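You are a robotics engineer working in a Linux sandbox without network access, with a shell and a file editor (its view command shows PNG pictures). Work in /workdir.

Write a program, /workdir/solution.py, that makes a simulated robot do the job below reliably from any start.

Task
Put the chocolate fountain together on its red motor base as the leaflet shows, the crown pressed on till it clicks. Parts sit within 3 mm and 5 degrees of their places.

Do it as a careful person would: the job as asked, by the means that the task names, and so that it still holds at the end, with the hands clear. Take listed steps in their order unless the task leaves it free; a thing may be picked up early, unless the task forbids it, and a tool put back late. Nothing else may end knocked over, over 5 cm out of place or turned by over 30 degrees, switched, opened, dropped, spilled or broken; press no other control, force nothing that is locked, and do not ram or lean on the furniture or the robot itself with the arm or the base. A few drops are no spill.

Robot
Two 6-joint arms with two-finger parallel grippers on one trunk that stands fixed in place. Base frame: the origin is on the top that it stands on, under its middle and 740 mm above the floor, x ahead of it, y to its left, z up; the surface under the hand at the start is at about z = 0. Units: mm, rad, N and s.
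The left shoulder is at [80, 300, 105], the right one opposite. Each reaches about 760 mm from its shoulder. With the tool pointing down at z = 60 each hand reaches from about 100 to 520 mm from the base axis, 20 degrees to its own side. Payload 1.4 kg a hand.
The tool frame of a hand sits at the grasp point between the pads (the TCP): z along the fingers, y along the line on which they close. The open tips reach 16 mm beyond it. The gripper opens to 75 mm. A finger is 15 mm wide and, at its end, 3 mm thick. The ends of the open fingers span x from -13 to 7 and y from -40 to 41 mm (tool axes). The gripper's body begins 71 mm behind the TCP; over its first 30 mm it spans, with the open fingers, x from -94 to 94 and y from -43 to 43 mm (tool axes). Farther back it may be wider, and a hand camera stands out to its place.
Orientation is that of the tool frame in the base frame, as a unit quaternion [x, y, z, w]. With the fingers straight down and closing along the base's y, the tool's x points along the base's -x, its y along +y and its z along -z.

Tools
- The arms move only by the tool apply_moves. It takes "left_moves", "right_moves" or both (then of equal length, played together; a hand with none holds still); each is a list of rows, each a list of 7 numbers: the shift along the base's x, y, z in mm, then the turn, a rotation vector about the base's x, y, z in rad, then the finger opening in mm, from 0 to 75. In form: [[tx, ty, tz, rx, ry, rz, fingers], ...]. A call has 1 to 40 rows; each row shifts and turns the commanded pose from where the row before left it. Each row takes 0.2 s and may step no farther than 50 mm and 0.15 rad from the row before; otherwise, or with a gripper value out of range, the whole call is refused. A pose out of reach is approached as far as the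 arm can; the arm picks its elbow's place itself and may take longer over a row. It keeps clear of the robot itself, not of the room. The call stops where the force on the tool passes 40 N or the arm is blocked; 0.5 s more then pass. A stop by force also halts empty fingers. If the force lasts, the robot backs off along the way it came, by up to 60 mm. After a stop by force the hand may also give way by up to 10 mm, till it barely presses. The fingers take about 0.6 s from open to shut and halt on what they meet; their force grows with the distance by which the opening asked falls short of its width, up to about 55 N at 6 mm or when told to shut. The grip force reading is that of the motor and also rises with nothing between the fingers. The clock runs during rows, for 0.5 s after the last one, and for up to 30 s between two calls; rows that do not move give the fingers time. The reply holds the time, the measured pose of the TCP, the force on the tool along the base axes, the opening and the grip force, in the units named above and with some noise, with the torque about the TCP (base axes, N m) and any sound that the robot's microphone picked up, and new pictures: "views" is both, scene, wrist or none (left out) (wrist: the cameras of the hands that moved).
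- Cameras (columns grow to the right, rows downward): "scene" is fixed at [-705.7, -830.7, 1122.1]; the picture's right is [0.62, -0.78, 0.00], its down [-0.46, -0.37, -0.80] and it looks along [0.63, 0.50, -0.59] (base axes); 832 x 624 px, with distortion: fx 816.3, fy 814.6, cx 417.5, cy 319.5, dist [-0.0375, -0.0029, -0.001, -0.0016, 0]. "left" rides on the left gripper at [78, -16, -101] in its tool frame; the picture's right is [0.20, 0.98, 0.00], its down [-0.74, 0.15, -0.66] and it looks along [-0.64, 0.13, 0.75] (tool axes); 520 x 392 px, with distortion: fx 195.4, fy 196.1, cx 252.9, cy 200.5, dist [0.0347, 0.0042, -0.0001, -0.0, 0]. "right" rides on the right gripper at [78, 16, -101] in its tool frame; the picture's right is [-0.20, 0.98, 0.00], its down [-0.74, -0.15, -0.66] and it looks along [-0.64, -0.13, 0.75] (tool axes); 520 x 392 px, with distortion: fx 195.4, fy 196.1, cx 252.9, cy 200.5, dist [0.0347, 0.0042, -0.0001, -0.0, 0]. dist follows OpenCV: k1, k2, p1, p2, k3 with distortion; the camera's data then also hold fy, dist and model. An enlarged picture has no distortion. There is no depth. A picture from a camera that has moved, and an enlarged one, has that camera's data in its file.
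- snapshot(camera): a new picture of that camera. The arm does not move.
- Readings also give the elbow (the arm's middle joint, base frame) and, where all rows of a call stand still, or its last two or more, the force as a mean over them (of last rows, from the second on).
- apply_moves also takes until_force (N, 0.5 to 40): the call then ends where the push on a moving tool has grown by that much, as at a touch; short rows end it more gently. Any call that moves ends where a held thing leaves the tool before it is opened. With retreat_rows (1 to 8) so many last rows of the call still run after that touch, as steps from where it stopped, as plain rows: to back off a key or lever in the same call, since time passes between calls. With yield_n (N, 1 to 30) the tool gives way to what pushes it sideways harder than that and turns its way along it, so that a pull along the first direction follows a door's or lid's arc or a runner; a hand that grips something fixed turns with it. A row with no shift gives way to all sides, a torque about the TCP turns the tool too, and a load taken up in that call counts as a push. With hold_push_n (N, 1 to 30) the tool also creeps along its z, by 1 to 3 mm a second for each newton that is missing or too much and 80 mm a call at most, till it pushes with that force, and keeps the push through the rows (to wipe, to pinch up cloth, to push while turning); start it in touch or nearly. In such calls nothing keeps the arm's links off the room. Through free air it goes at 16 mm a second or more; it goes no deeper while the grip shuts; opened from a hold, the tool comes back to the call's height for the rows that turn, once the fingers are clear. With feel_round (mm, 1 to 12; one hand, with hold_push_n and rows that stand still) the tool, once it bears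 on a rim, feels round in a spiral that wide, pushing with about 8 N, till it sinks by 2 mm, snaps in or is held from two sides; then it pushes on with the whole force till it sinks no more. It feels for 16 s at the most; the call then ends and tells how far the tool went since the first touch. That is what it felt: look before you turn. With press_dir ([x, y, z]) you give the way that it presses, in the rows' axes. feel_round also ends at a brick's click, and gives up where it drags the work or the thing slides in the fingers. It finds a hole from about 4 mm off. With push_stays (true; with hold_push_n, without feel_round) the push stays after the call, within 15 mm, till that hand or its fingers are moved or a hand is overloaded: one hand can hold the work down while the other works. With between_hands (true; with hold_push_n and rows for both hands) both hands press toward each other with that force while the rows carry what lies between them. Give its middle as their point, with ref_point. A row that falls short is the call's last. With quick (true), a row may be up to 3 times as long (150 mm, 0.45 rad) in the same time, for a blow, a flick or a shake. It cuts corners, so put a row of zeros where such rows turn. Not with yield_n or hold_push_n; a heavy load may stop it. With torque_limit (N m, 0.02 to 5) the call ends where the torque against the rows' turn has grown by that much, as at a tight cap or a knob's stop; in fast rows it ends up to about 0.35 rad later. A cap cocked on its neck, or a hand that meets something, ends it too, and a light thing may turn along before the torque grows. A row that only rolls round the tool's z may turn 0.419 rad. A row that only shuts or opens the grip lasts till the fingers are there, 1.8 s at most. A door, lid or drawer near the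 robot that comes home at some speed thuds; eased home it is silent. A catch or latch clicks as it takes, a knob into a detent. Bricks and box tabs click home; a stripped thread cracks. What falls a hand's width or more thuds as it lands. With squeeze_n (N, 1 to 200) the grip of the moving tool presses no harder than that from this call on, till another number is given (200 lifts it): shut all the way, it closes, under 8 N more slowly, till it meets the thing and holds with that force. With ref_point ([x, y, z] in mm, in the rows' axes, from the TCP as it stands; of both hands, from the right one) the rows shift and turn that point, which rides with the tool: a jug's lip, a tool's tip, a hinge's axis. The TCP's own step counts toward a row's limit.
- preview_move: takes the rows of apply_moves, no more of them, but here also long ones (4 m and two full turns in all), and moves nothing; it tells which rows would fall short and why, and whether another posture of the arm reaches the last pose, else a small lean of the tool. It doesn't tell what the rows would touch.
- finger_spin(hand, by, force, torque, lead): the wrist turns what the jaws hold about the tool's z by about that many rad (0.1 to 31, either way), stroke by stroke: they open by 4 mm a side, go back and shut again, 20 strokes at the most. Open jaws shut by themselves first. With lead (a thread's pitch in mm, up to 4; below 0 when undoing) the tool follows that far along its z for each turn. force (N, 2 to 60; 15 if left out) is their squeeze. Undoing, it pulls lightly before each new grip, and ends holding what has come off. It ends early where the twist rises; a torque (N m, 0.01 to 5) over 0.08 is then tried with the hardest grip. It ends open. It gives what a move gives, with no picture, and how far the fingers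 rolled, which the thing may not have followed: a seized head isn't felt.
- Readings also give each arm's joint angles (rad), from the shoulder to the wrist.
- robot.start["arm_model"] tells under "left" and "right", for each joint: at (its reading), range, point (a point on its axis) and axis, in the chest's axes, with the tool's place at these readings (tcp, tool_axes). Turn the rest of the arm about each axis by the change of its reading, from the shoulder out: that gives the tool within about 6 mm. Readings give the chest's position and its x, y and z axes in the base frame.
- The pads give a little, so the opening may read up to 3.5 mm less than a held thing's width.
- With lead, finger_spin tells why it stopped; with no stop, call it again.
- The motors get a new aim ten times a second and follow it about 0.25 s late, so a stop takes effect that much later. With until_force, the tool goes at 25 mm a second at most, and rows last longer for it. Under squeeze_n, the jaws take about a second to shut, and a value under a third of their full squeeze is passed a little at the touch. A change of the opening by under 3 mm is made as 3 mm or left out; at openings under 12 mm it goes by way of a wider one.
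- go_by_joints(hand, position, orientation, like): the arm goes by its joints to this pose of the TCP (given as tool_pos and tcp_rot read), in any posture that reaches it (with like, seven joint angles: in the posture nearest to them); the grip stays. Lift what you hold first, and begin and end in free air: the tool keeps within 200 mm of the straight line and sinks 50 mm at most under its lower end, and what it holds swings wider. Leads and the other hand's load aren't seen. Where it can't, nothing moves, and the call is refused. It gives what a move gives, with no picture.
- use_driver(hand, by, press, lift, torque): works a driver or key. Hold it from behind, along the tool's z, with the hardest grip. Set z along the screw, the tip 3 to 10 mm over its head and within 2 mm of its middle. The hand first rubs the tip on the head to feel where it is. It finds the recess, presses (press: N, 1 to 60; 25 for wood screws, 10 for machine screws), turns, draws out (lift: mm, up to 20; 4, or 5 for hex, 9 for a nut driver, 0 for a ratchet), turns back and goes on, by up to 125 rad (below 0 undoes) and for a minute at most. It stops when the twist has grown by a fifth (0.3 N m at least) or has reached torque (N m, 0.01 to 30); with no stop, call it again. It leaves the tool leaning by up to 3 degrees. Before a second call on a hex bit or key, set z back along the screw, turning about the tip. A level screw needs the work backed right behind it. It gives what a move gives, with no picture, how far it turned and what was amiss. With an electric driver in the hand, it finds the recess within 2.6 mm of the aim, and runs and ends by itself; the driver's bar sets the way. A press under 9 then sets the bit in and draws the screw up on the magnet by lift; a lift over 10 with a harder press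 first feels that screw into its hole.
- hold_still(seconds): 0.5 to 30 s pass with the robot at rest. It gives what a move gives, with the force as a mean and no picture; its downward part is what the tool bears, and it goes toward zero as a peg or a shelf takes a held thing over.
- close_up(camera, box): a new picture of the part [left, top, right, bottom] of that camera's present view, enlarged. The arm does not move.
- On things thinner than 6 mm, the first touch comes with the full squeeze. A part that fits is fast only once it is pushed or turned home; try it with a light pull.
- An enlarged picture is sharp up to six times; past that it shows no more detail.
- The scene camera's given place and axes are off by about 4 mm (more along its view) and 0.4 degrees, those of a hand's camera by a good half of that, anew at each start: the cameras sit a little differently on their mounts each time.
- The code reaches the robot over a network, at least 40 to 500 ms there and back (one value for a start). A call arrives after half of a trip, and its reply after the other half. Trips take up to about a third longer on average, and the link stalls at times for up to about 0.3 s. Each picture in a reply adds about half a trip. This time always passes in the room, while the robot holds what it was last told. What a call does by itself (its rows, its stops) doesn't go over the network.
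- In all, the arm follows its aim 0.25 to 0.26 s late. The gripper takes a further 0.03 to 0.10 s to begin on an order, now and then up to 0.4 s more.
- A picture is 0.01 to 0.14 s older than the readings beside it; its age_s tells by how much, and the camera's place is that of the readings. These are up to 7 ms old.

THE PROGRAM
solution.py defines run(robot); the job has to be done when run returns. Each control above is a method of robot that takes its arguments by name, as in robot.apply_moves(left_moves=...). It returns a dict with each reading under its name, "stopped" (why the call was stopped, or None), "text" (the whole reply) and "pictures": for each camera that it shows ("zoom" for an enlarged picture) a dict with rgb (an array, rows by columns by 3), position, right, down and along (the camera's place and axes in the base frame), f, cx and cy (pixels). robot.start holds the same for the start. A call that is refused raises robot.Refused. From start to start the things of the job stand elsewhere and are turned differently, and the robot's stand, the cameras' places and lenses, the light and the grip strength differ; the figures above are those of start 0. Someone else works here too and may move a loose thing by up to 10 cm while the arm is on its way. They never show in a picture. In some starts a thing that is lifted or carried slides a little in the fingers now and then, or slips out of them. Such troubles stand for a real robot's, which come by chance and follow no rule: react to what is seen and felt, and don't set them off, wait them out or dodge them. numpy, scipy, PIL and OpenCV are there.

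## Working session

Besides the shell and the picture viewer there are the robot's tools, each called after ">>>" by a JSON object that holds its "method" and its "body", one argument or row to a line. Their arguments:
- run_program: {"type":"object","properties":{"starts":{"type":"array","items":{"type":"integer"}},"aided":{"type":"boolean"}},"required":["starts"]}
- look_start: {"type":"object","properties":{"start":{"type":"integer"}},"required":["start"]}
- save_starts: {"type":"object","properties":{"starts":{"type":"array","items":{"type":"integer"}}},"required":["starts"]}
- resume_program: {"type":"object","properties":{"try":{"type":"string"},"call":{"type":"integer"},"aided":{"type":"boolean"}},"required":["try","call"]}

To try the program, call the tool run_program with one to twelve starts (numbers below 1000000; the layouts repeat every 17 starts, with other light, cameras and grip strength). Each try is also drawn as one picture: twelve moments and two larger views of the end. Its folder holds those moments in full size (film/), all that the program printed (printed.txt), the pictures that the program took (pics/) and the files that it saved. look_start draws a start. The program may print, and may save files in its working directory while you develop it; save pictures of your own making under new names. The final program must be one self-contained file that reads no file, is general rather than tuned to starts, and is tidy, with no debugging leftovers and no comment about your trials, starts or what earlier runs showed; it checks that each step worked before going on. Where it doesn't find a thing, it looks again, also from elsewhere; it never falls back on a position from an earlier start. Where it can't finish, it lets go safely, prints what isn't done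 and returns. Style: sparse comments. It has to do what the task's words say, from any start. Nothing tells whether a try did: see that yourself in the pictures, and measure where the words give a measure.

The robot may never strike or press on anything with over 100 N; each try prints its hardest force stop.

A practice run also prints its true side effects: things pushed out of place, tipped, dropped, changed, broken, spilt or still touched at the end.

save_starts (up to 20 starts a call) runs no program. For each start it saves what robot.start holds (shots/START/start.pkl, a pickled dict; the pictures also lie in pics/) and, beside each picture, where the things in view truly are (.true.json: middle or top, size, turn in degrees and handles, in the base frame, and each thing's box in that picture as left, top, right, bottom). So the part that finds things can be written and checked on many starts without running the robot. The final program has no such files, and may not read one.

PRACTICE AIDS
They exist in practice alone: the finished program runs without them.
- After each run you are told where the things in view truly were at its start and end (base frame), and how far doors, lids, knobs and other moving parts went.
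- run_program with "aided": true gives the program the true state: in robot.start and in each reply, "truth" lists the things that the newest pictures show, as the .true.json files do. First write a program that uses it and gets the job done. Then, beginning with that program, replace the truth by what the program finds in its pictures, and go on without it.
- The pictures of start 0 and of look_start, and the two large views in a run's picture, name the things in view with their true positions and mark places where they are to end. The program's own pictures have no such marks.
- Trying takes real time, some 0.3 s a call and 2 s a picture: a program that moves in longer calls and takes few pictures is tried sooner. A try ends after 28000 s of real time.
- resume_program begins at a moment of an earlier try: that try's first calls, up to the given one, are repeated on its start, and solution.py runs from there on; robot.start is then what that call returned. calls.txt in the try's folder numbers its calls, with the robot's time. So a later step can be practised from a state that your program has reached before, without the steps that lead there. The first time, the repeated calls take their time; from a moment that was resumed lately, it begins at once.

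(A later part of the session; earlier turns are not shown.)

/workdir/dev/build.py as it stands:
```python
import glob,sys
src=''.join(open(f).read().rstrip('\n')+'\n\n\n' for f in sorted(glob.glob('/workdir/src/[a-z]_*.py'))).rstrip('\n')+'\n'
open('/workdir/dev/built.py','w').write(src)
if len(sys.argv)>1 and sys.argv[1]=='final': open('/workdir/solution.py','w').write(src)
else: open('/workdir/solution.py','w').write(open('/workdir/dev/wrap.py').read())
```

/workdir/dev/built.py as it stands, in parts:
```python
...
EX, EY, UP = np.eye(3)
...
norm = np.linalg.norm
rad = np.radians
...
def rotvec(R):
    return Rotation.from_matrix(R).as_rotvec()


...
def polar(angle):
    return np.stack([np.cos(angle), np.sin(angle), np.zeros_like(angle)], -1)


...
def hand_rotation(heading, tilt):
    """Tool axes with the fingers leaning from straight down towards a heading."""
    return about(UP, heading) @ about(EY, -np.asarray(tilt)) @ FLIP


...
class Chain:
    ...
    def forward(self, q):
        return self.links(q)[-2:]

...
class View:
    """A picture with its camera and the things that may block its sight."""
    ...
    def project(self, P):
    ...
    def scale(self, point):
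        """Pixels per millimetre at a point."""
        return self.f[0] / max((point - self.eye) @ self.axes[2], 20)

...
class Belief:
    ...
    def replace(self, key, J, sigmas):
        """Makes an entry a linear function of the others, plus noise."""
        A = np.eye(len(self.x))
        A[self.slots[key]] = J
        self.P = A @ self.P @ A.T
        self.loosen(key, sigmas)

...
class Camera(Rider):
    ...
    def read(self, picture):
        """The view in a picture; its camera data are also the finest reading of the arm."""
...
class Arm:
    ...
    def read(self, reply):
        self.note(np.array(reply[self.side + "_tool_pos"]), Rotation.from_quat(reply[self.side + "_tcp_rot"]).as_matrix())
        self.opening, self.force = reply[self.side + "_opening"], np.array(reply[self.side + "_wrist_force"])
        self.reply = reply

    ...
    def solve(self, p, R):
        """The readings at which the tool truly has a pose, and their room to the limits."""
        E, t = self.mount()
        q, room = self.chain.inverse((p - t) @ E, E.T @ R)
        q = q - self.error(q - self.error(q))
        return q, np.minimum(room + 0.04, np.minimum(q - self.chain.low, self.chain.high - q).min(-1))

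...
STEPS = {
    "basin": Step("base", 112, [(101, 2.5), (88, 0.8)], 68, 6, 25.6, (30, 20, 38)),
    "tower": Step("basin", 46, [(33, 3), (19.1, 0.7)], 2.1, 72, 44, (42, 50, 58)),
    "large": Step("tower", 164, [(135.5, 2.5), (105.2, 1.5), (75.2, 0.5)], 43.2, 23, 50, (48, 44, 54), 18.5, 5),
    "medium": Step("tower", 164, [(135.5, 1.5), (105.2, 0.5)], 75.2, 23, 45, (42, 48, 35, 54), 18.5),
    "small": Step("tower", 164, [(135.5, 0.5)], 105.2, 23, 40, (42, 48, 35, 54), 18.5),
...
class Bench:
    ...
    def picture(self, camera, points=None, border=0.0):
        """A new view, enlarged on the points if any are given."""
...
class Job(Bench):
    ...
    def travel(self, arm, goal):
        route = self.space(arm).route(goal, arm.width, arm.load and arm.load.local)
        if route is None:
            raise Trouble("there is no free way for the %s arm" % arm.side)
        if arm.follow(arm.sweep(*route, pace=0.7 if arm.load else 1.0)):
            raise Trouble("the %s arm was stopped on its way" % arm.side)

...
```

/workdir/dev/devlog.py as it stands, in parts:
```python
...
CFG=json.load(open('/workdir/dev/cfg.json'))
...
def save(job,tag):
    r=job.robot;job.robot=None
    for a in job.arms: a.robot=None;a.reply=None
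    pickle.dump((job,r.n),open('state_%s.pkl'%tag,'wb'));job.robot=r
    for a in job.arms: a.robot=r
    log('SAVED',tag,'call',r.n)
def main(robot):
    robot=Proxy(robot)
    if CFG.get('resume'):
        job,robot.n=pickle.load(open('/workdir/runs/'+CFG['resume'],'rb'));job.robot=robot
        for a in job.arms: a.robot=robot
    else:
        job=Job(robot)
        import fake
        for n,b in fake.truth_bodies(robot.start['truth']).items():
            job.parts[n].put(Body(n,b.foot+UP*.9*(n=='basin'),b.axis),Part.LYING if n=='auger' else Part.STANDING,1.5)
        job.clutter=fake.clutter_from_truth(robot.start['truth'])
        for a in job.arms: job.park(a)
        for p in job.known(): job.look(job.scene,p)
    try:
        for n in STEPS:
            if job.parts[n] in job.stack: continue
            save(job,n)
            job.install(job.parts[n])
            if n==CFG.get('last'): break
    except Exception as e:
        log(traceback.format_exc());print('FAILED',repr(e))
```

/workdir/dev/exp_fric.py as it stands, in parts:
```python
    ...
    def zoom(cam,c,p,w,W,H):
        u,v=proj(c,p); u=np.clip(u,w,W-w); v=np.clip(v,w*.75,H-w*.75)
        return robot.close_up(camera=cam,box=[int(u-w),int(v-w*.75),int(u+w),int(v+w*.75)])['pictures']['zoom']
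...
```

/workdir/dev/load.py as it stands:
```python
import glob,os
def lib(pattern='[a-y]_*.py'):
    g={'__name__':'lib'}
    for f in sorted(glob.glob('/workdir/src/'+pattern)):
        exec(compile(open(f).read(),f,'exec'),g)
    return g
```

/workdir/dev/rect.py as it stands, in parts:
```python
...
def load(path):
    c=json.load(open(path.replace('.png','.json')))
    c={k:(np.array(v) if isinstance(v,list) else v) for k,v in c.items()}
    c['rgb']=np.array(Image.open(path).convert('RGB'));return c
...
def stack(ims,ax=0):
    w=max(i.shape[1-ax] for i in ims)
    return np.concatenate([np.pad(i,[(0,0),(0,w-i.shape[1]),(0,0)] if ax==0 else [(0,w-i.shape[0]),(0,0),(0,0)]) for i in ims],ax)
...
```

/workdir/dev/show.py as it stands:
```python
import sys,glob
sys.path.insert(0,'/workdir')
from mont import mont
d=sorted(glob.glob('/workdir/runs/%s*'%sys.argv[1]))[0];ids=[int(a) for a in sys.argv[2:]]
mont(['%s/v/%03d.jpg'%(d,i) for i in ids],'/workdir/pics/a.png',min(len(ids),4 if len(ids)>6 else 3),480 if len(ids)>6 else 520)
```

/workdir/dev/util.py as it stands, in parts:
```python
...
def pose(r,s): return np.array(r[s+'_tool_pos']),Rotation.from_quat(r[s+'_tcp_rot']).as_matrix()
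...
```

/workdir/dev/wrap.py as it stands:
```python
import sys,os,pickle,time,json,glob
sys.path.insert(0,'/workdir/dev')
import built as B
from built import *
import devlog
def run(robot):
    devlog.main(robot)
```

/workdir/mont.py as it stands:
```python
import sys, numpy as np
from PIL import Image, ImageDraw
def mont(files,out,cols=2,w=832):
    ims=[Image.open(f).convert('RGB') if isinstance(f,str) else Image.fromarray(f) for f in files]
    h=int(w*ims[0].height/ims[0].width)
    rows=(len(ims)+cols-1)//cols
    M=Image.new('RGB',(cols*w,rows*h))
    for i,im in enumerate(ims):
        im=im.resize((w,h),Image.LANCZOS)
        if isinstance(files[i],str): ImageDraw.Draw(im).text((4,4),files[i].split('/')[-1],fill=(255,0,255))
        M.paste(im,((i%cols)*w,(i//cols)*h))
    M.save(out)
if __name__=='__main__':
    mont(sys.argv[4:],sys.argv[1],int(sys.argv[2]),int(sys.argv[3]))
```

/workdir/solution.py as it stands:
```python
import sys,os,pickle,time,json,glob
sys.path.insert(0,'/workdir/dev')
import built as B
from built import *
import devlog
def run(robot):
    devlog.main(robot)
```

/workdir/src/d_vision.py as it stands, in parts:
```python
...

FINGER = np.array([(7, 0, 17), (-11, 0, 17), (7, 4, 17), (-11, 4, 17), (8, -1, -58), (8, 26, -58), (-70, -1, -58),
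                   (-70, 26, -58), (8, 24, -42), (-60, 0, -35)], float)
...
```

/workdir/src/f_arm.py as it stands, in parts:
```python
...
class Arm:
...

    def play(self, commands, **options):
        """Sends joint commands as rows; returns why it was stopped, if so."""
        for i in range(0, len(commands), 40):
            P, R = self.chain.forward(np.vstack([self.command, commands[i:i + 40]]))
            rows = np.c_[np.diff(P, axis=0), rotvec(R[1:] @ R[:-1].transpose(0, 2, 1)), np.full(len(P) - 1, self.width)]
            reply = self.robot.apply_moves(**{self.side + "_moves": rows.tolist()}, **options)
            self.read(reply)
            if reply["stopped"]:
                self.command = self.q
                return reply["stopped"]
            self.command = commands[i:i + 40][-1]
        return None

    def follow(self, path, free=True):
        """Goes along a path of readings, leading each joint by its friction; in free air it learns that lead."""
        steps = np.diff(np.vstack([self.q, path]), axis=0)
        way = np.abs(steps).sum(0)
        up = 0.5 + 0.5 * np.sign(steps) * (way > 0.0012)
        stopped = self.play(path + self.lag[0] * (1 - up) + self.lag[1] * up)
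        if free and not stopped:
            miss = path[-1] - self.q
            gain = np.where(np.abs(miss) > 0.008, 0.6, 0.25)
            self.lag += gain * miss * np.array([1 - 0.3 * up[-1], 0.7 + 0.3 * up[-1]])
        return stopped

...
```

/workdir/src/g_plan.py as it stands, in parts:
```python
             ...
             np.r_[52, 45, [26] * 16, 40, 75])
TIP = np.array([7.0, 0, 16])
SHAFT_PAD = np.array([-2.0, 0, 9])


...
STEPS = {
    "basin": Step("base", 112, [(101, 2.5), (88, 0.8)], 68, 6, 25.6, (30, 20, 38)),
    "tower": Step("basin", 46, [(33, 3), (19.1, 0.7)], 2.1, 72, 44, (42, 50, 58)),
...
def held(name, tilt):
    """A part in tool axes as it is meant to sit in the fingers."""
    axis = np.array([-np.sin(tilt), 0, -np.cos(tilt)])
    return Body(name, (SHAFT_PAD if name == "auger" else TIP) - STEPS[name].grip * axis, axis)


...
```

```bash
cd /workdir; cat runs/014_start3/log.txt; cat runs/014_start3/calls.txt | cut -c1-220
```

```text
      pic1 call3 scene base True 0.73 n678 s6 [  4.91   1.11 -11.29]
      pic2 call4 scene basin True 0.92 n2027 s0 [-0.82  0.02  1.44]
      pic3 call5 scene tower True 0.82 n1199 s1 [-0.6  -0.47  2.12]
      pic4 call6 scene large True 0.89 n1535 s0 [ 0.7  -0.18  0.09]
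      pic5 call7 scene medium True 0.81 n981 s1 [ 0.75 -0.35  0.16]
      pic6 call8 scene small True 0.84 n776 s0 [ 0.83  0.04 -0.34]
      pic7 call9 scene auger True 0.57 n617 s1 [-2.23 -1.18  3.68]
      pic8 call10 scene crown True 0.73 n517 s1 [-0.54 -0.09  0.7 ]
SAVED basin call 10
install basin call 10 t16
take left basin 0.35 call 10 t16
      pic9 call12 left basin True 0.81 n785 s1 [ 8.45 -0.35  4.58]
      pic10 call14 left basin True 0.77 n1305 s1 [-0.58  0.94 -0.03]
      pic11 call16 left basin True 0.78 n1163 s1 [-0.36 -0.76 -0.02]
      pic12 call18 left basin True 0.78 n1061 s0 [-0.34 -0.32 -0.1 ]
      pic13 call22 left basin True 0.72 n1036 s0 [-0.21  0.52  0.9 ]
put_on left basin call 22 t31
   STOP 23 stopped in row 9 (left hand): the held thing left the tool; the commanded pose is now the measured one
Traceback (most recent call last):
  File "/workdir/dev/devlog.py", line 75, in main
    job.install(job.parts[n])
    ~~~~~~~~~~~^^^^^^^^^^^^^^
  File "/workdir/dev/devlog.py", line 47, in g
    log(name,*[d(x) for x in a],'call',self.robot.n,'t%.0f'%(time.time()-T0));return f(self,*a,**k)
                                                                                     ~^^^^^^^^^^^^^
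  File "/workdir/dev/built.py", line 1118, in install
    cameras = self.put_on(arm, part)
  File "/workdir/dev/devlog.py", line 47, in g
    log(name,*[d(x) for x in a],'call',self.robot.n,'t%.0f'%(time.time()-T0));return f(self,*a,**k)
                                                                                     ~^^^^^^^^^^^^^
  File "/workdir/dev/built.py", line 1063, in put_on
    self.travel(arm, postures[0])
    ~~~~~~~~~~~^^^^^^^^^^^^^^^^^^
  File "/workdir/dev/built.py", line 945, in travel
    raise Trouble("the %s arm was stopped on its way" % arm.side)
built.Trouble: the left arm was stopped on its way

1 3.5 s apply_moves
2 7.1 s apply_moves
3 7.3 s close_up
4 8.0 s close_up
5 8.9 s close_up
6 9.7 s close_up
7 10.4 s close_up
8 11.1 s close_up
9 11.8 s close_up
10 12.5 s close_up
11 16.7 s apply_moves
12 16.9 s close_up
13 19.4 s apply_moves
14 19.6 s close_up
15 21.6 s apply_moves
16 21.8 s close_up
17 23.3 s apply_moves
18 23.5 s close_up
19 26.2 s apply_moves
20 27.6 s apply_moves
21 29.1 s apply_moves
22 29.3 s close_up
23 32.3 s apply_moves
```

View /workdir/runs/014_start3/film.png

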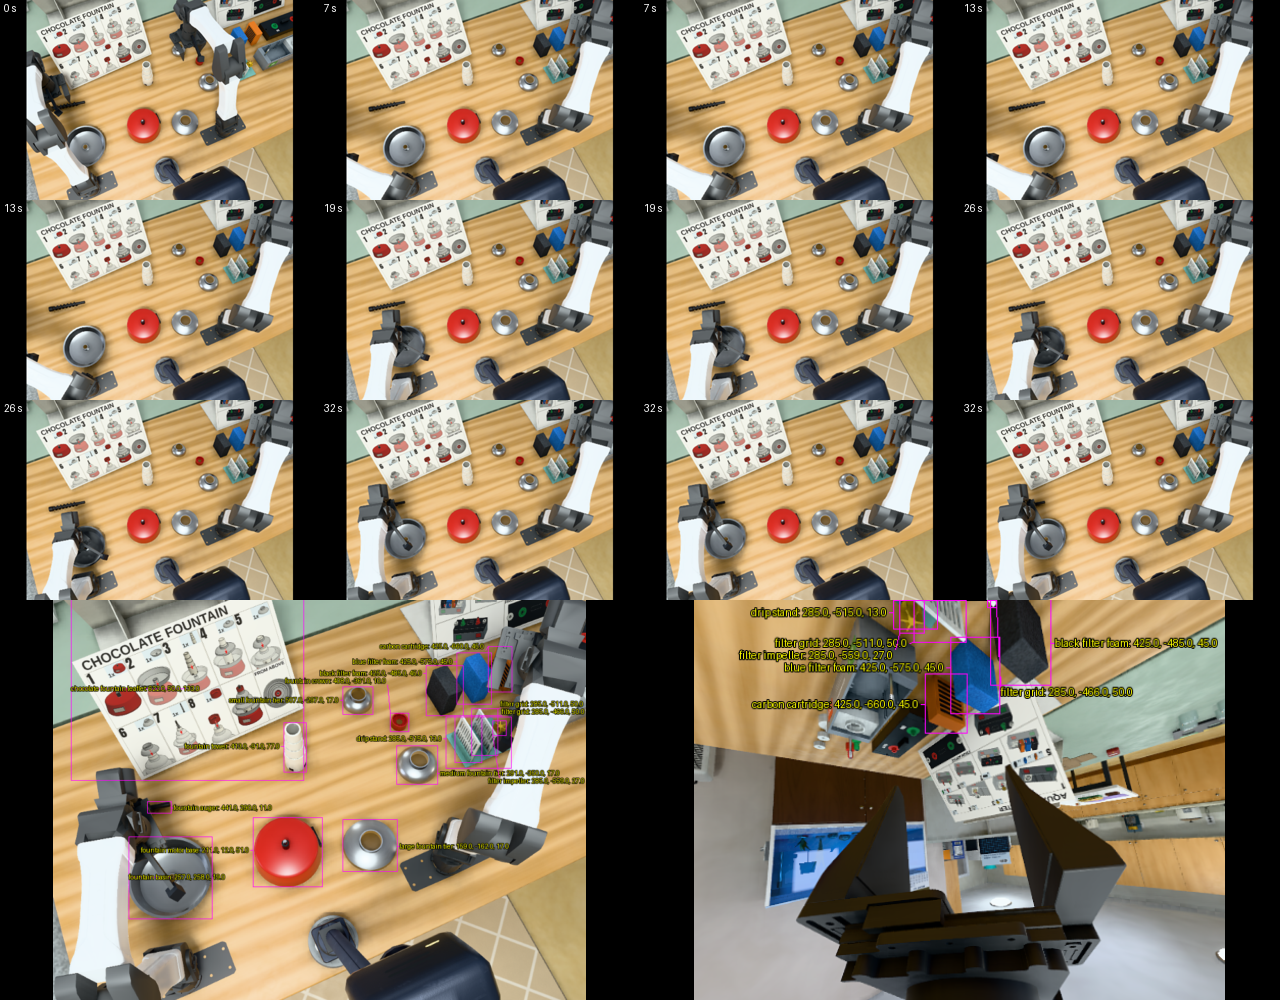

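```bash
cd /workdir; python dev/show.py 014 10 11 12 13; ls runs/014_start3 runs/014_start3/film; cat runs/014_start3/printed.txt
```

```text
runs/014_start3:
calls.txt
film
film.png
log.txt
pics
printed.txt
solution.py
state_basin.pkl
v

runs/014_start3/film:
00_0s.png
01_7s.png
02_7s.png
03_13s.png
04_13s.png
05_19s.png
06_19s.png
07_26s.png
08_26s.png
09_32s.png
10_32s.png
11_32s.png
FAILED Trouble('the left arm was stopped on its way')
```

View /workdir/pics/a.png

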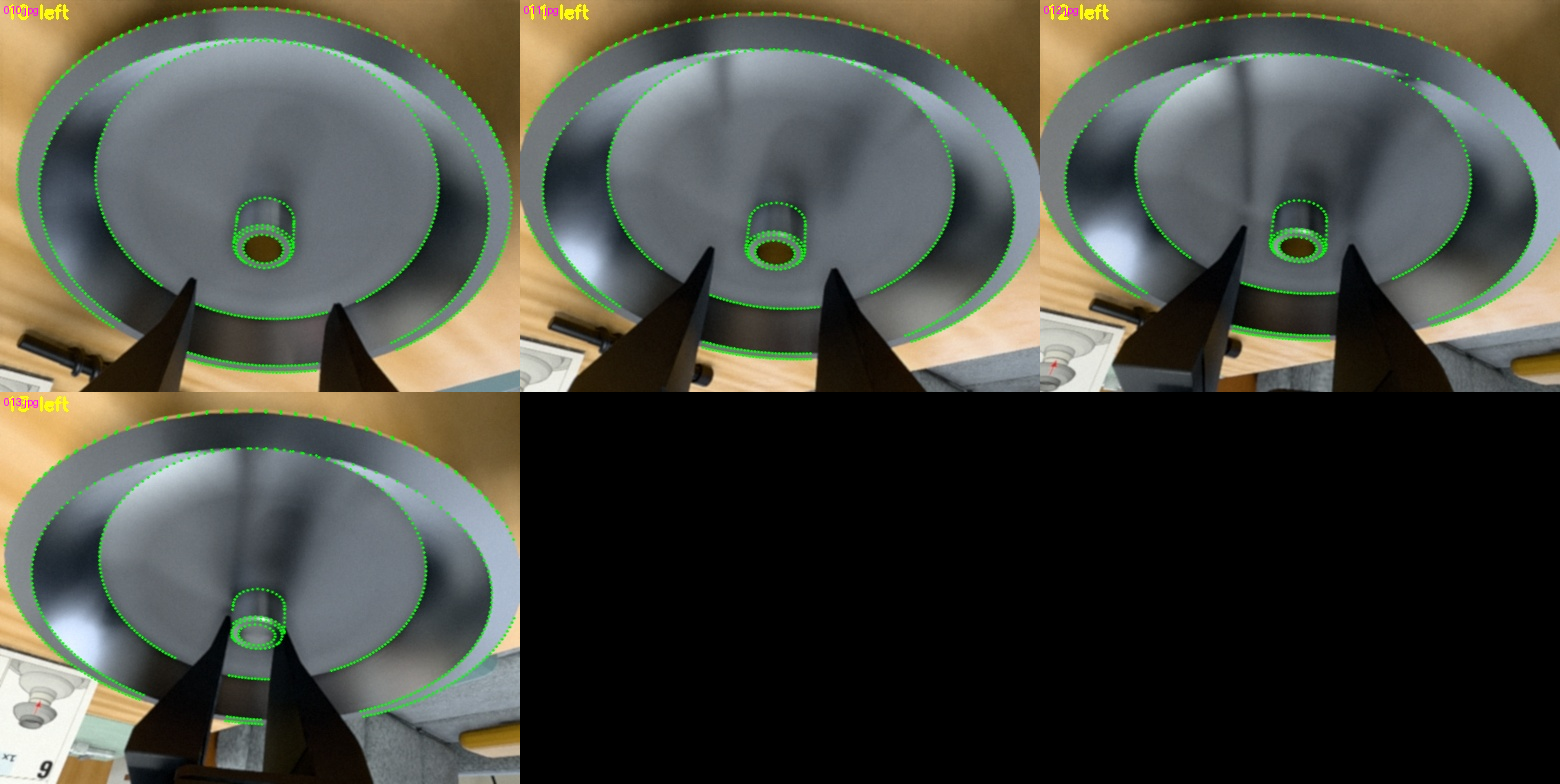

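```bash
cd /workdir; ls runs/014_start3/pics | tail -12; cat > dev/tip1.py <<'EOF'
from util import *
import glob
def pic(f):
    d=json.load(open(f.replace('.png','.json')));d['rgb']=np.array(Image.open(f).convert('RGB'));return d
st=pickle.load(open('/workdir/shots/3/start.pkl','rb'))
p,R=pose(st,'left');v0=View(st['pictures']['left'])
piv=(v0.eye-p)@R;ax=v0.axes@R
print(piv,ax)
ims=[]
for f,op in zip(sorted(glob.glob('/workdir/runs/014_start3/pics/*zoom.png'))[-2:],(50.6,24.5)):
    d=pic(f);v=View(d);v.eye=piv;v.axes=ax
    im=cv2.resize(v.rgb,None,fx=3,fy=3,interpolation=cv2.INTER_CUBIC)
    im=(255*(im/255.)**.5).astype(np.uint8)
    for s in (1,-1):
        for pt,col in (((7,0,16),(255,0,0)),((-13,0,16),(0,255,0)),((0,0,0),(0,0,255)),((7,0,0),(255,255,0)),((7,0,-20),(255,255,0))):
            u=v.project(np.array([pt[0],s*op/2,pt[2]]))
            cv2.circle(im,tuple(np.rint((u+.5)*3-.5).astype(int)),4,col,-1)
    ims.append(im[450:1100,400:1150])
Image.fromarray(np.hstack(ims)).save('/workdir/pics/a.png')
EOF
cd dev; python tip1.py
```

```text
011_zoom.json
011_zoom.png
014_zoom.json
014_zoom.png
017_zoom.json
017_zoom.png
019_zoom.json
019_zoom.png
021_zoom.json
021_zoom.png
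026_zoom.json
026_zoom.png
[ 76.33 -16.45 -99.9 ] [[ 0.2   0.98 -0.  ]
 [-0.74  0.15 -0.66]
 [-0.64  0.14  0.75]]
```

View /workdir/pics/a.png

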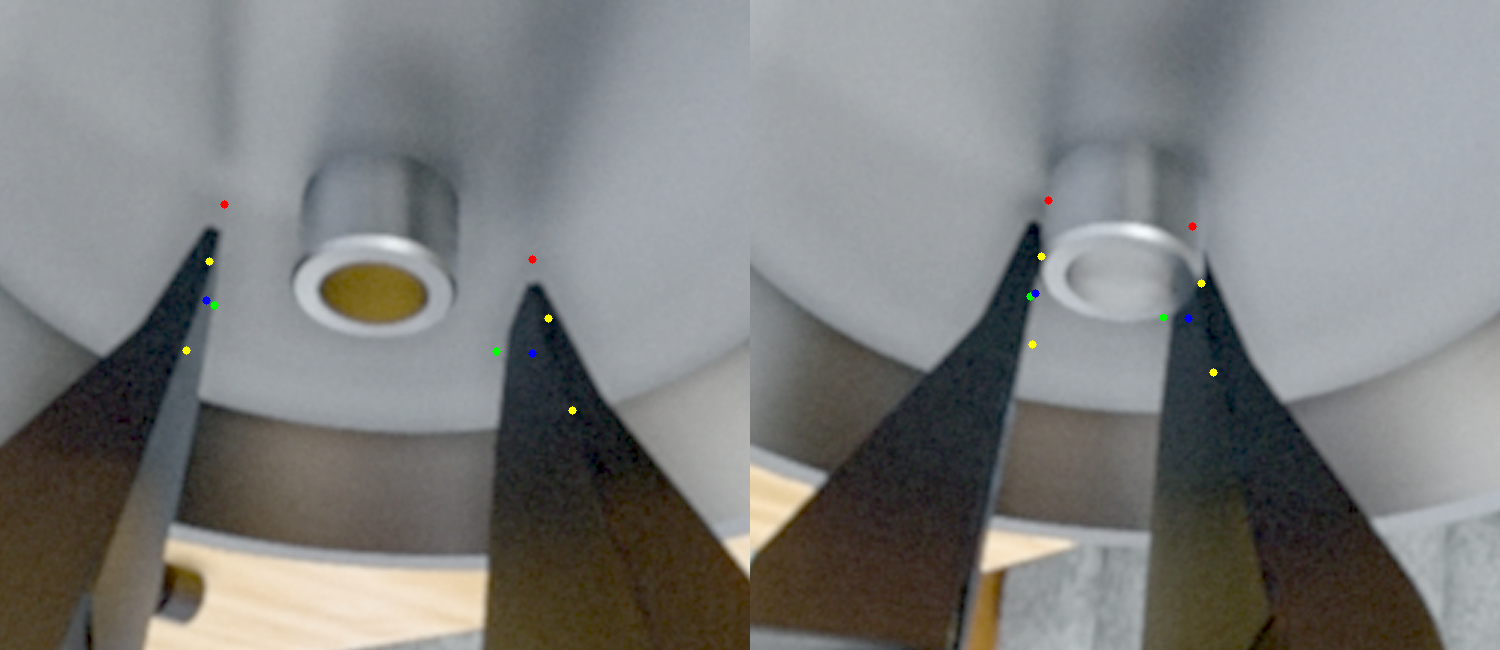

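```bash
cd /workdir; cat > dev/exp_finger.py <<'EOF'
from built import *
import pickle
def main(job):
    L,Rr=job.arms
    p=np.array([300.,130,230]);R=hand_rotation(0.,rad(45))
    L.width=20
    job.travel(L,L.solve(p,R)[0])
    out=[]
    for dip,head in ((0,90),(15,90),(0,65)):
        dip=rad(dip);h=rad(head)
        eye=p-170*(polar(h)*np.cos(dip)-np.sin(dip)*UP);R2=hand_rotation(h,rad(68)-dip)
        q,room=Rr.solve(eye-R2@Rr.camera.pivot,R2);print(room)
        if room<0: continue
        job.travel(Rr,q)
        P,RR=L.pose();pts=P+np.array([(x,0,z) for x in (-80,30) for z in (-80,30)])@RR.T
        v=job.picture(Rr.camera,pts,10)
        out.append((v.rgb,v.eye,v.axes,v.f,v.centre,L.pose()))
    pickle.dump(out,open('finger.pkl','wb'))
EOF
python - <<'EOF'
s=open('/workdir/dev/devlog.py').read()
s=s.replace("    try:\n        for n in STEPS:","    try:\n        if CFG.get('exp'): return __import__(CFG['exp']).main(job)\n        for n in STEPS:")
open('/workdir/dev/devlog.py','w').write(s)
EOF
echo '{"exp":"exp_finger"}' > dev/cfg.json
```

```text
(no output)
```

>>> {"method": "run_program", "body": {
  "starts": [3],
  "aided": true
}}

```text
start 3: the program ran to its end; ended at 27 s after 16 calls; force stops 0; side effects: none; picture: runs/015_start3/film.png
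truly, at the start (base frame, mm): fountain motor base middle [211.0, 12.0, 51.0], turned 1.0 degrees; fountain basin middle [227.0, 270.0, 19.0], turned -90.0 degrees; fountain tower middle [413.0, -91.0, 77.0], turned -48.0 degrees; large fountain tier middle [159.0, -162.0, 17.0], turned -151.0 degrees; medium fountain tier middle [291.0, -350.0, 17.0], turned 37.0 degrees; small fountain tier middle [507.0, -297.0, 17.0], turned -107.0 degrees; fountain auger middle [441.0, 290.0, 11.0], turned -11.0 degrees; fountain crown middle [408.0, -361.0, 10.0], turned -14.0 degrees; black filter foam middle [425.0, -485.0, 45.0], turned -90.0 degrees; filter grid middle [285.0, -466.0, 50.0], turned -90.0 degrees; filter grid middle [285.0, -511.0, 50.0], turned -90.0 degrees; drip stand middle [285.0, -515.0, 13.0], turned -90.0 degrees; blue filter foam middle [425.0, -575.0, 45.0], turned -90.0 degrees; filter impeller middle [285.0, -559.0, 27.0], turned -90.0 degrees; chocolate fountain leaflet middle [622.0, 50.0, 133.0], turned -86.0 degrees; carbon cartridge middle [425.0, -660.0, 45.0], turned -90.0 degrees
truly, at the end (base frame, mm): fountain motor base middle [211.0, 12.0, 51.0], turned 1.0 degrees; fountain basin middle [227.0, 270.0, 19.0], turned -90.0 degrees; fountain tower middle [413.0, -91.0, 77.0], turned -48.0 degrees; large fountain tier middle [159.0, -162.0, 17.0], turned -151.0 degrees; medium fountain tier middle [291.0, -350.0, 17.0], turned 37.0 degrees; small fountain tier middle [507.0, -297.0, 17.0], turned -107.0 degrees; fountain auger middle [441.0, 290.0, 11.0], turned -11.0 degrees; fountain crown middle [408.0, -361.0, 10.0], turned -14.0 degrees; chocolate fountain leaflet middle [622.0, 50.0, 133.0], turned -86.0 degrees
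0.5132820201998689
0.24197087601995984
0.6238190531300443
FAILED Refused('row 18 steps farther than a row can; nothing moved')
```

```bash
cd /workdir; python - <<'EOF'
s=open('src/f_arm.py').read()
old=s[s.index("    def play(self"):s.index("    def follow(self")]
new='''    def rows(self, commands):
        P, R = self.chain.forward(np.vstack([self.command, commands]))
        return np.c_[np.diff(P, axis=0), rotvec(R[1:] @ R[:-1].transpose(0, 2, 1)), np.full(len(commands), self.width)]

    def play(self, commands, **options):
        """Sends joint commands as rows; returns why it was stopped, if so."""
        rows = self.rows(commands)
        splits = np.maximum(norm(rows[:, :3], axis=1) / 42, norm(rows[:, 3:6], axis=1) / 0.13).astype(int) + 1
        commands = np.vstack([np.linspace(a, b, n + 1)[1:] for a, b, n in zip([self.command, *commands], commands, splits)])
        for batch in np.split(commands, range(40, len(commands), 40)):
            reply = self.robot.apply_moves(**{self.side + "_moves": self.rows(batch).tolist()}, **options)
            self.read(reply)
            if reply["stopped"]:
                self.command = self.q
                return reply["stopped"]
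            self.command = batch[-1]
        return None

'''
s=s.replace(old,new)
open('src/f_arm.py','w').write(s)
EOF
python dev/build.py
```

```text
(no output)
```

>>> {"method": "run_program", "body": {
  "starts": [3],
  "aided": true
}}

```text
start 3: the program ran to its end; ended at 33 s after 17 calls; force stops 0; side effects: none; picture: runs/016_start3/film.png
truly, at the start (base frame, mm): fountain motor base middle [211.0, 12.0, 51.0], turned 1.0 degrees; fountain basin middle [227.0, 270.0, 19.0], turned -90.0 degrees; fountain tower middle [413.0, -91.0, 77.0], turned -48.0 degrees; large fountain tier middle [159.0, -162.0, 17.0], turned -151.0 degrees; medium fountain tier middle [291.0, -350.0, 17.0], turned 37.0 degrees; small fountain tier middle [507.0, -297.0, 17.0], turned -107.0 degrees; fountain auger middle [441.0, 290.0, 11.0], turned -11.0 degrees; fountain crown middle [408.0, -361.0, 10.0], turned -14.0 degrees; black filter foam middle [425.0, -485.0, 45.0], turned -90.0 degrees; filter grid middle [285.0, -466.0, 50.0], turned -90.0 degrees; filter grid middle [285.0, -511.0, 50.0], turned -90.0 degrees; drip stand middle [285.0, -515.0, 13.0], turned -90.0 degrees; blue filter foam middle [425.0, -575.0, 45.0], turned -90.0 degrees; filter impeller middle [285.0, -559.0, 27.0], turned -90.0 degrees; chocolate fountain leaflet middle [622.0, 50.0, 133.0], turned -86.0 degrees; carbon cartridge middle [425.0, -660.0, 45.0], turned -90.0 degrees
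truly, at the end (base frame, mm): fountain motor base middle [211.0, 12.0, 51.0], turned 1.0 degrees; fountain basin middle [227.0, 270.0, 19.0], turned -90.0 degrees; fountain tower middle [413.0, -91.0, 77.0], turned -48.0 degrees; large fountain tier middle [159.0, -162.0, 17.0], turned -151.0 degrees; medium fountain tier middle [291.0, -350.0, 17.0], turned 37.0 degrees; small fountain tier middle [507.0, -297.0, 17.0], turned -107.0 degrees; fountain auger middle [441.0, 290.0, 11.0], turned -11.0 degrees; fountain crown middle [408.0, -361.0, 10.0], turned -14.0 degrees; chocolate fountain leaflet middle [622.0, 50.0, 133.0], turned -86.0 degrees
0.5132820201998689
0.24197087601995984
0.6238190531300443
```

```bash
cd /workdir; cat > dev/tip2.py <<'EOF'
from util import *
import glob
D=pickle.load(open(sorted(glob.glob('/workdir/runs/*/finger.pkl'))[-1],'rb'))
ims=[]
for rgb,eye,axes,f,c,(P,R) in D:
    v=View(dict(rgb=rgb,position=eye,right=axes[0],down=axes[1],along=axes[2],f=f[0],cx=c[0],cy=c[1]))
    # rectify onto the plane of the near finger's pad
    xs=np.arange(-100,40,.25);zs=np.arange(-90,40,.25)
    X,Z=np.meshgrid(xs,zs);pts=np.stack([X,np.full_like(X,-10),Z],-1)@R.T+P
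    uv=v.project(pts).astype(np.float32)
    im=cv2.remap(rgb,uv[...,0],uv[...,1],cv2.INTER_CUBIC);im=(255*(im/255.)**.6).astype(np.uint8).copy()
    for g in range(-100,41,10):
        for h in range(-90,41,10): cv2.circle(im,(int((g+100)*4),int((h+90)*4)),3 if g==0 and h==0 else 1,(255,0,0),-1)
    ims.append(im)
Image.fromarray(np.hstack(ims)).save('/workdir/pics/a.png')
EOF
cd dev; python tip2.py
```

```text
(no output)
```

View /workdir/pics/a.png

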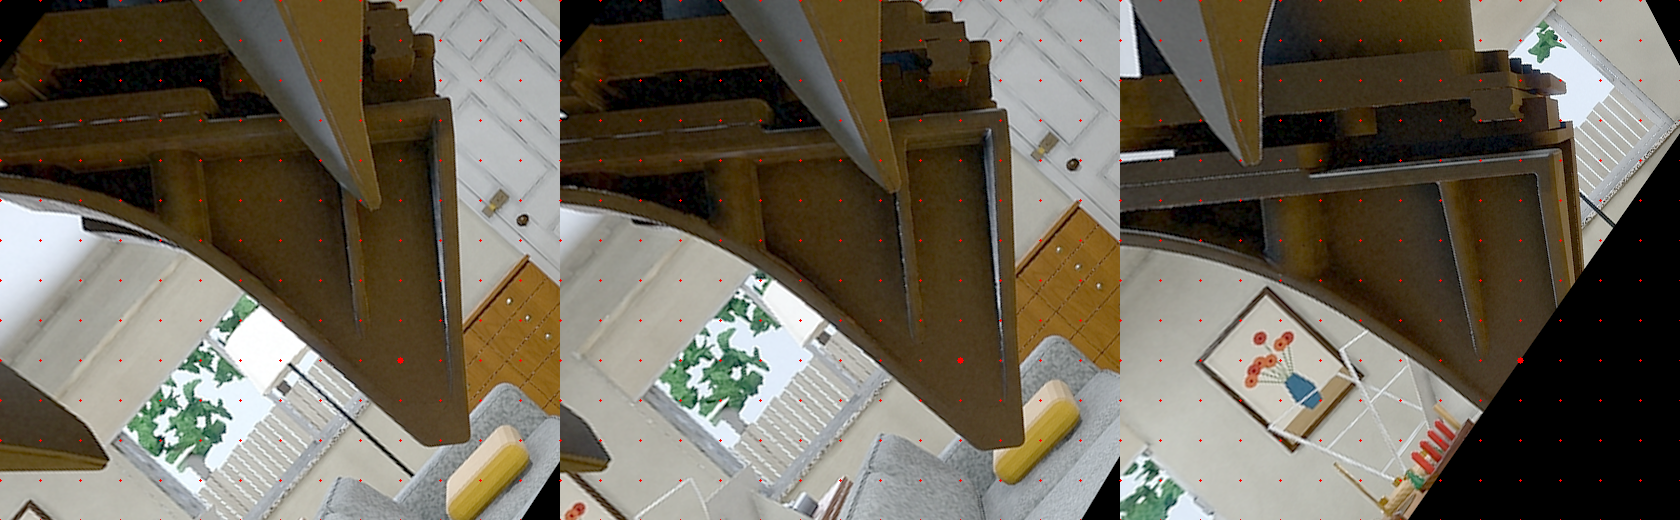

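```bash
cd /workdir; cat > dev/tip3.py <<'EOF'
from util import *
rows=[]
for side in ('left','right'):
  for s in (1,-1):
    row=[]
    for k in range(17):
        st=pickle.load(open(f'/workdir/shots/{k}/start.pkl','rb'))
        p,R=pose(st,side);v=View(st['pictures'][side])
        u=v.project(p+R@np.array([7,s*38.5,16]))
        M=np.array([[5,0,45-5*u[0]],[0,5,35-5*u[1]]])
        im=cv2.warpAffine(v.rgb,M,(90,130),flags=cv2.INTER_CUBIC);im=(255*(im/255.)**.6).astype(np.uint8).copy()
        cv2.circle(im,(45,35),2,(255,0,0),-1);row.append(im)
    rows.append(np.hstack(row))
print(v.scale(p))
Image.fromarray(np.vstack(rows)).save('/workdir/pics/a.png')
EOF
cd dev; python tip3.py
```

```text
1.5170730893050615
```

View /workdir/pics/a.png

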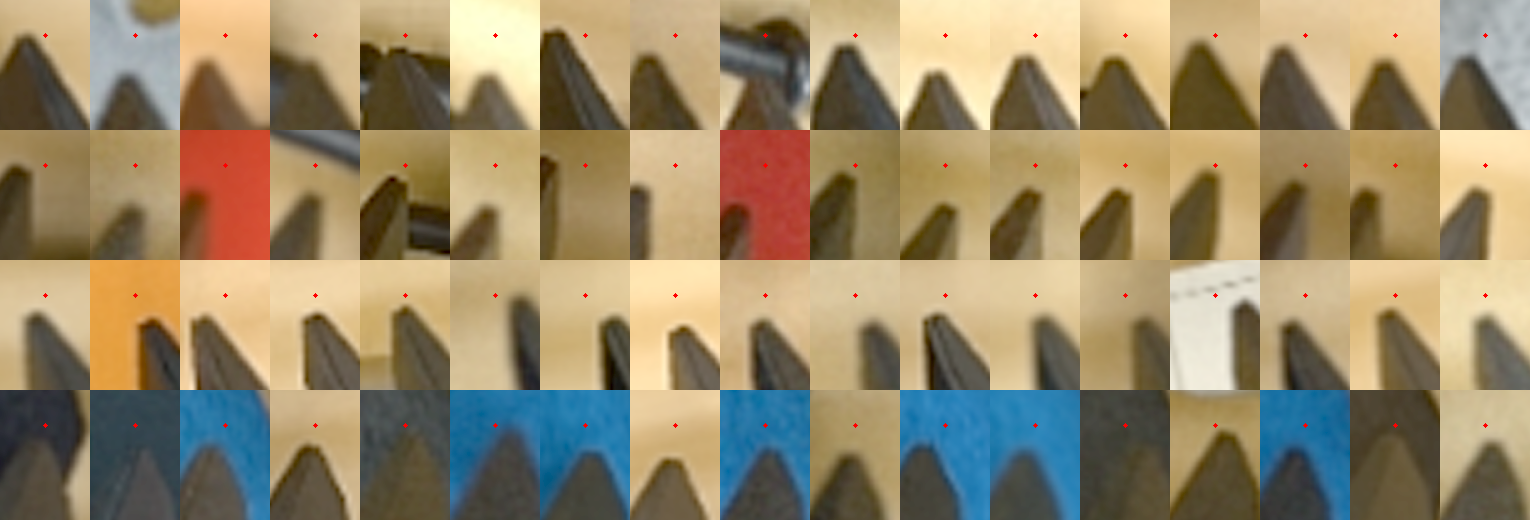

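```bash
cd /workdir; python - <<'EOF'
s=open('src/g_plan.py').read()
s=s.replace('''TIP = np.array([7.0, 0, 16])
SHAFT_PAD = np.array([-2.0, 0, 9])
''','''PADS = {"basin": (0, 0, 15.5), "auger": (-3, 0, 9)}
TIP = (3.5, 0, 15.5)
''').replace('(SHAFT_PAD if name == "auger" else TIP)','PADS.get(name, TIP)').replace('68, 6, 25.6','68, 7, 25.6')
open('src/g_plan.py','w').write(s)
s=open('src/d_vision.py').read()
s=s.replace("[(7, 0, 17), (-11, 0, 17), (7, 4, 17), (-11, 4, 17),","[(6, 0, 17), (-9, 0, 17), (6, 4, 17), (-9, 4, 17),")
open('src/d_vision.py','w').write(s)
EOF
echo '{"wrap":["install","take","put_on","let_go","watch"]}' > dev/cfg.json; python dev/build.py
```

```text
(no output)
```

>>> {"method": "run_program", "body": {
  "starts": [3,5],
  "aided": true
}}

```text
start 3: the program ran to its end; ended at 340 s after 278 calls; force stops 0; side effects: none; picture: runs/017_start3/film.png
truly, at the start (base frame, mm): fountain motor base middle [211.0, 12.0, 51.0], turned 1.0 degrees; fountain basin middle [227.0, 270.0, 19.0], turned -90.0 degrees; fountain tower middle [413.0, -91.0, 77.0], turned -48.0 degrees; large fountain tier middle [159.0, -162.0, 17.0], turned -151.0 degrees; medium fountain tier middle [291.0, -350.0, 17.0], turned 37.0 degrees; small fountain tier middle [507.0, -297.0, 17.0], turned -107.0 degrees; fountain auger middle [441.0, 290.0, 11.0], turned -11.0 degrees; fountain crown middle [408.0, -361.0, 10.0], turned -14.0 degrees; black filter foam middle [425.0, -485.0, 45.0], turned -90.0 degrees; filter grid middle [285.0, -466.0, 50.0], turned -90.0 degrees; filter grid middle [285.0, -511.0, 50.0], turned -90.0 degrees; drip stand middle [285.0, -515.0, 13.0], turned -90.0 degrees; blue filter foam middle [425.0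, -575.0, 45.0], turned -90.0 degrees; filter impeller middle [285.0, -559.0, 27.0], turned -90.0 degrees; chocolate fountain leaflet middle [622.0, 50.0, 133.0], turned -86.0 degrees; carbon cartridge middle [425.0, -660.0, 45.0], turned -90.0 degrees
truly, at the end (base frame, mm): fountain motor base middle [211.0, 12.0, 51.0], turned 1.0 degrees; fountain basin middle [211.0, 12.0, 85.0], turned 171.0 degrees; fountain tower middle [211.0, 12.0, 146.0], turned -18.0 degrees; large fountain tier middle [211.0, 11.0, 130.0], turned 171.0 degrees; medium fountain tier middle [292.0, -348.0, 17.0], turned 36.0 degrees; small fountain tier middle [507.0, -297.0, 17.0], turned -107.0 degrees; fountain auger middle [441.0, 290.0, 11.0], turned -11.0 degrees; fountain crown middle [408.0, -361.0, 10.0], turned -14.0 degrees; filter grid middle [285.0, -466.0, 50.0], turned -90.0 degrees; filter grid middle [285.0, -511.0, 50.0], turned -90.0 degrees; drip stand middle [285.0, -515.0, 13.0], turned -90.0 degrees; black filter foam middle [425.0, -485.0, 45.0], turned -90.0 degrees; filter impeller middle [285.0, -559.0, 27.0], turned -90.0 degrees; blue filter foam middle [425.0, -575.0, 45.0], turned -90.0 degrees; carbon cartridge middle [425.0, -660.0, 45.0], turned -90.0 degrees; filter case middle [285.0, -740.0, 60.0], turned -90.0 degrees
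FAILED Trouble('the medium could not be lifted')

start 5: the program ran to its end; ended at 497 s after 398 calls; force stops 0; side effects: cf tower is still touched; cf auger is still touched; picture: runs/017_start5/film.png
truly, at the start (base frame, mm): fountain motor base middle [297.0, 206.0, 51.0], turned -19.0 degrees; fountain basin middle [306.0, 479.0, 19.0], turned -27.0 degrees; fountain tower middle [422.0, 65.0, 77.0], turned 73.0 degrees; large fountain tier middle [234.0, 14.0, 17.0], turned 58.0 degrees; medium fountain tier middle [200.0, -166.0, 17.0], turned 164.0 degrees; small fountain tier middle [487.0, -64.0, 17.0], turned -21.0 degrees; fountain auger middle [464.0, 394.0, 11.0], turned -11.0 degrees; fountain crown middle [477.0, 146.0, 10.0], turned 0.0 degrees; black filter foam middle [425.0, -285.0, 45.0], turned -90.0 degrees; blue filter foam middle [425.0, -375.0, 45.0], turned -90.0 degrees; filter grid middle [285.0, -311.0, 50.0], turned -90.0 degrees; filter grid middle [285.0, -266.0, 50.0], turned -90.0 degrees; filter impeller middle [285.0, -359.0, 27.0], turned -90.0 degrees; drip stand middle [285.0, -315.0, 13.0], turned -90.0 degrees; carbon cartridge middle [425.0, -460.0, 45.0], turned -90.0 degrees; chocolate fountain leaflet middle [633.0, 261.0, 133.0], turned -90.0 degrees
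truly, at the end (base frame, mm): fountain motor base middle [297.0, 206.0, 51.0], turned -19.0 degrees; fountain basin middle [296.0, 206.0, 85.0], turned -86.0 degrees; fountain tower middle [291.0, 206.0, 147.0], turned 93.0 degrees; large fountain tier middle [293.0, 207.0, 131.0], turned 77.0 degrees; medium fountain tier middle [291.0, 206.0, 163.0], turned -147.0 degrees; small fountain tier middle [289.0, 206.0, 193.0], turned -2.0 degrees; fountain auger middle [290.0, 206.0, 170.0], turned -34.0 degrees; fountain crown middle [477.0, 146.0, 10.0], turned 0.0 degrees; chocolate fountain leaflet middle [633.0, 261.0, 133.0], turned -90.0 degrees; filter grid middle [285.0, -266.0, 50.0], turned -90.0 degrees
FAILED Trouble('the hand cannot go that way')
```

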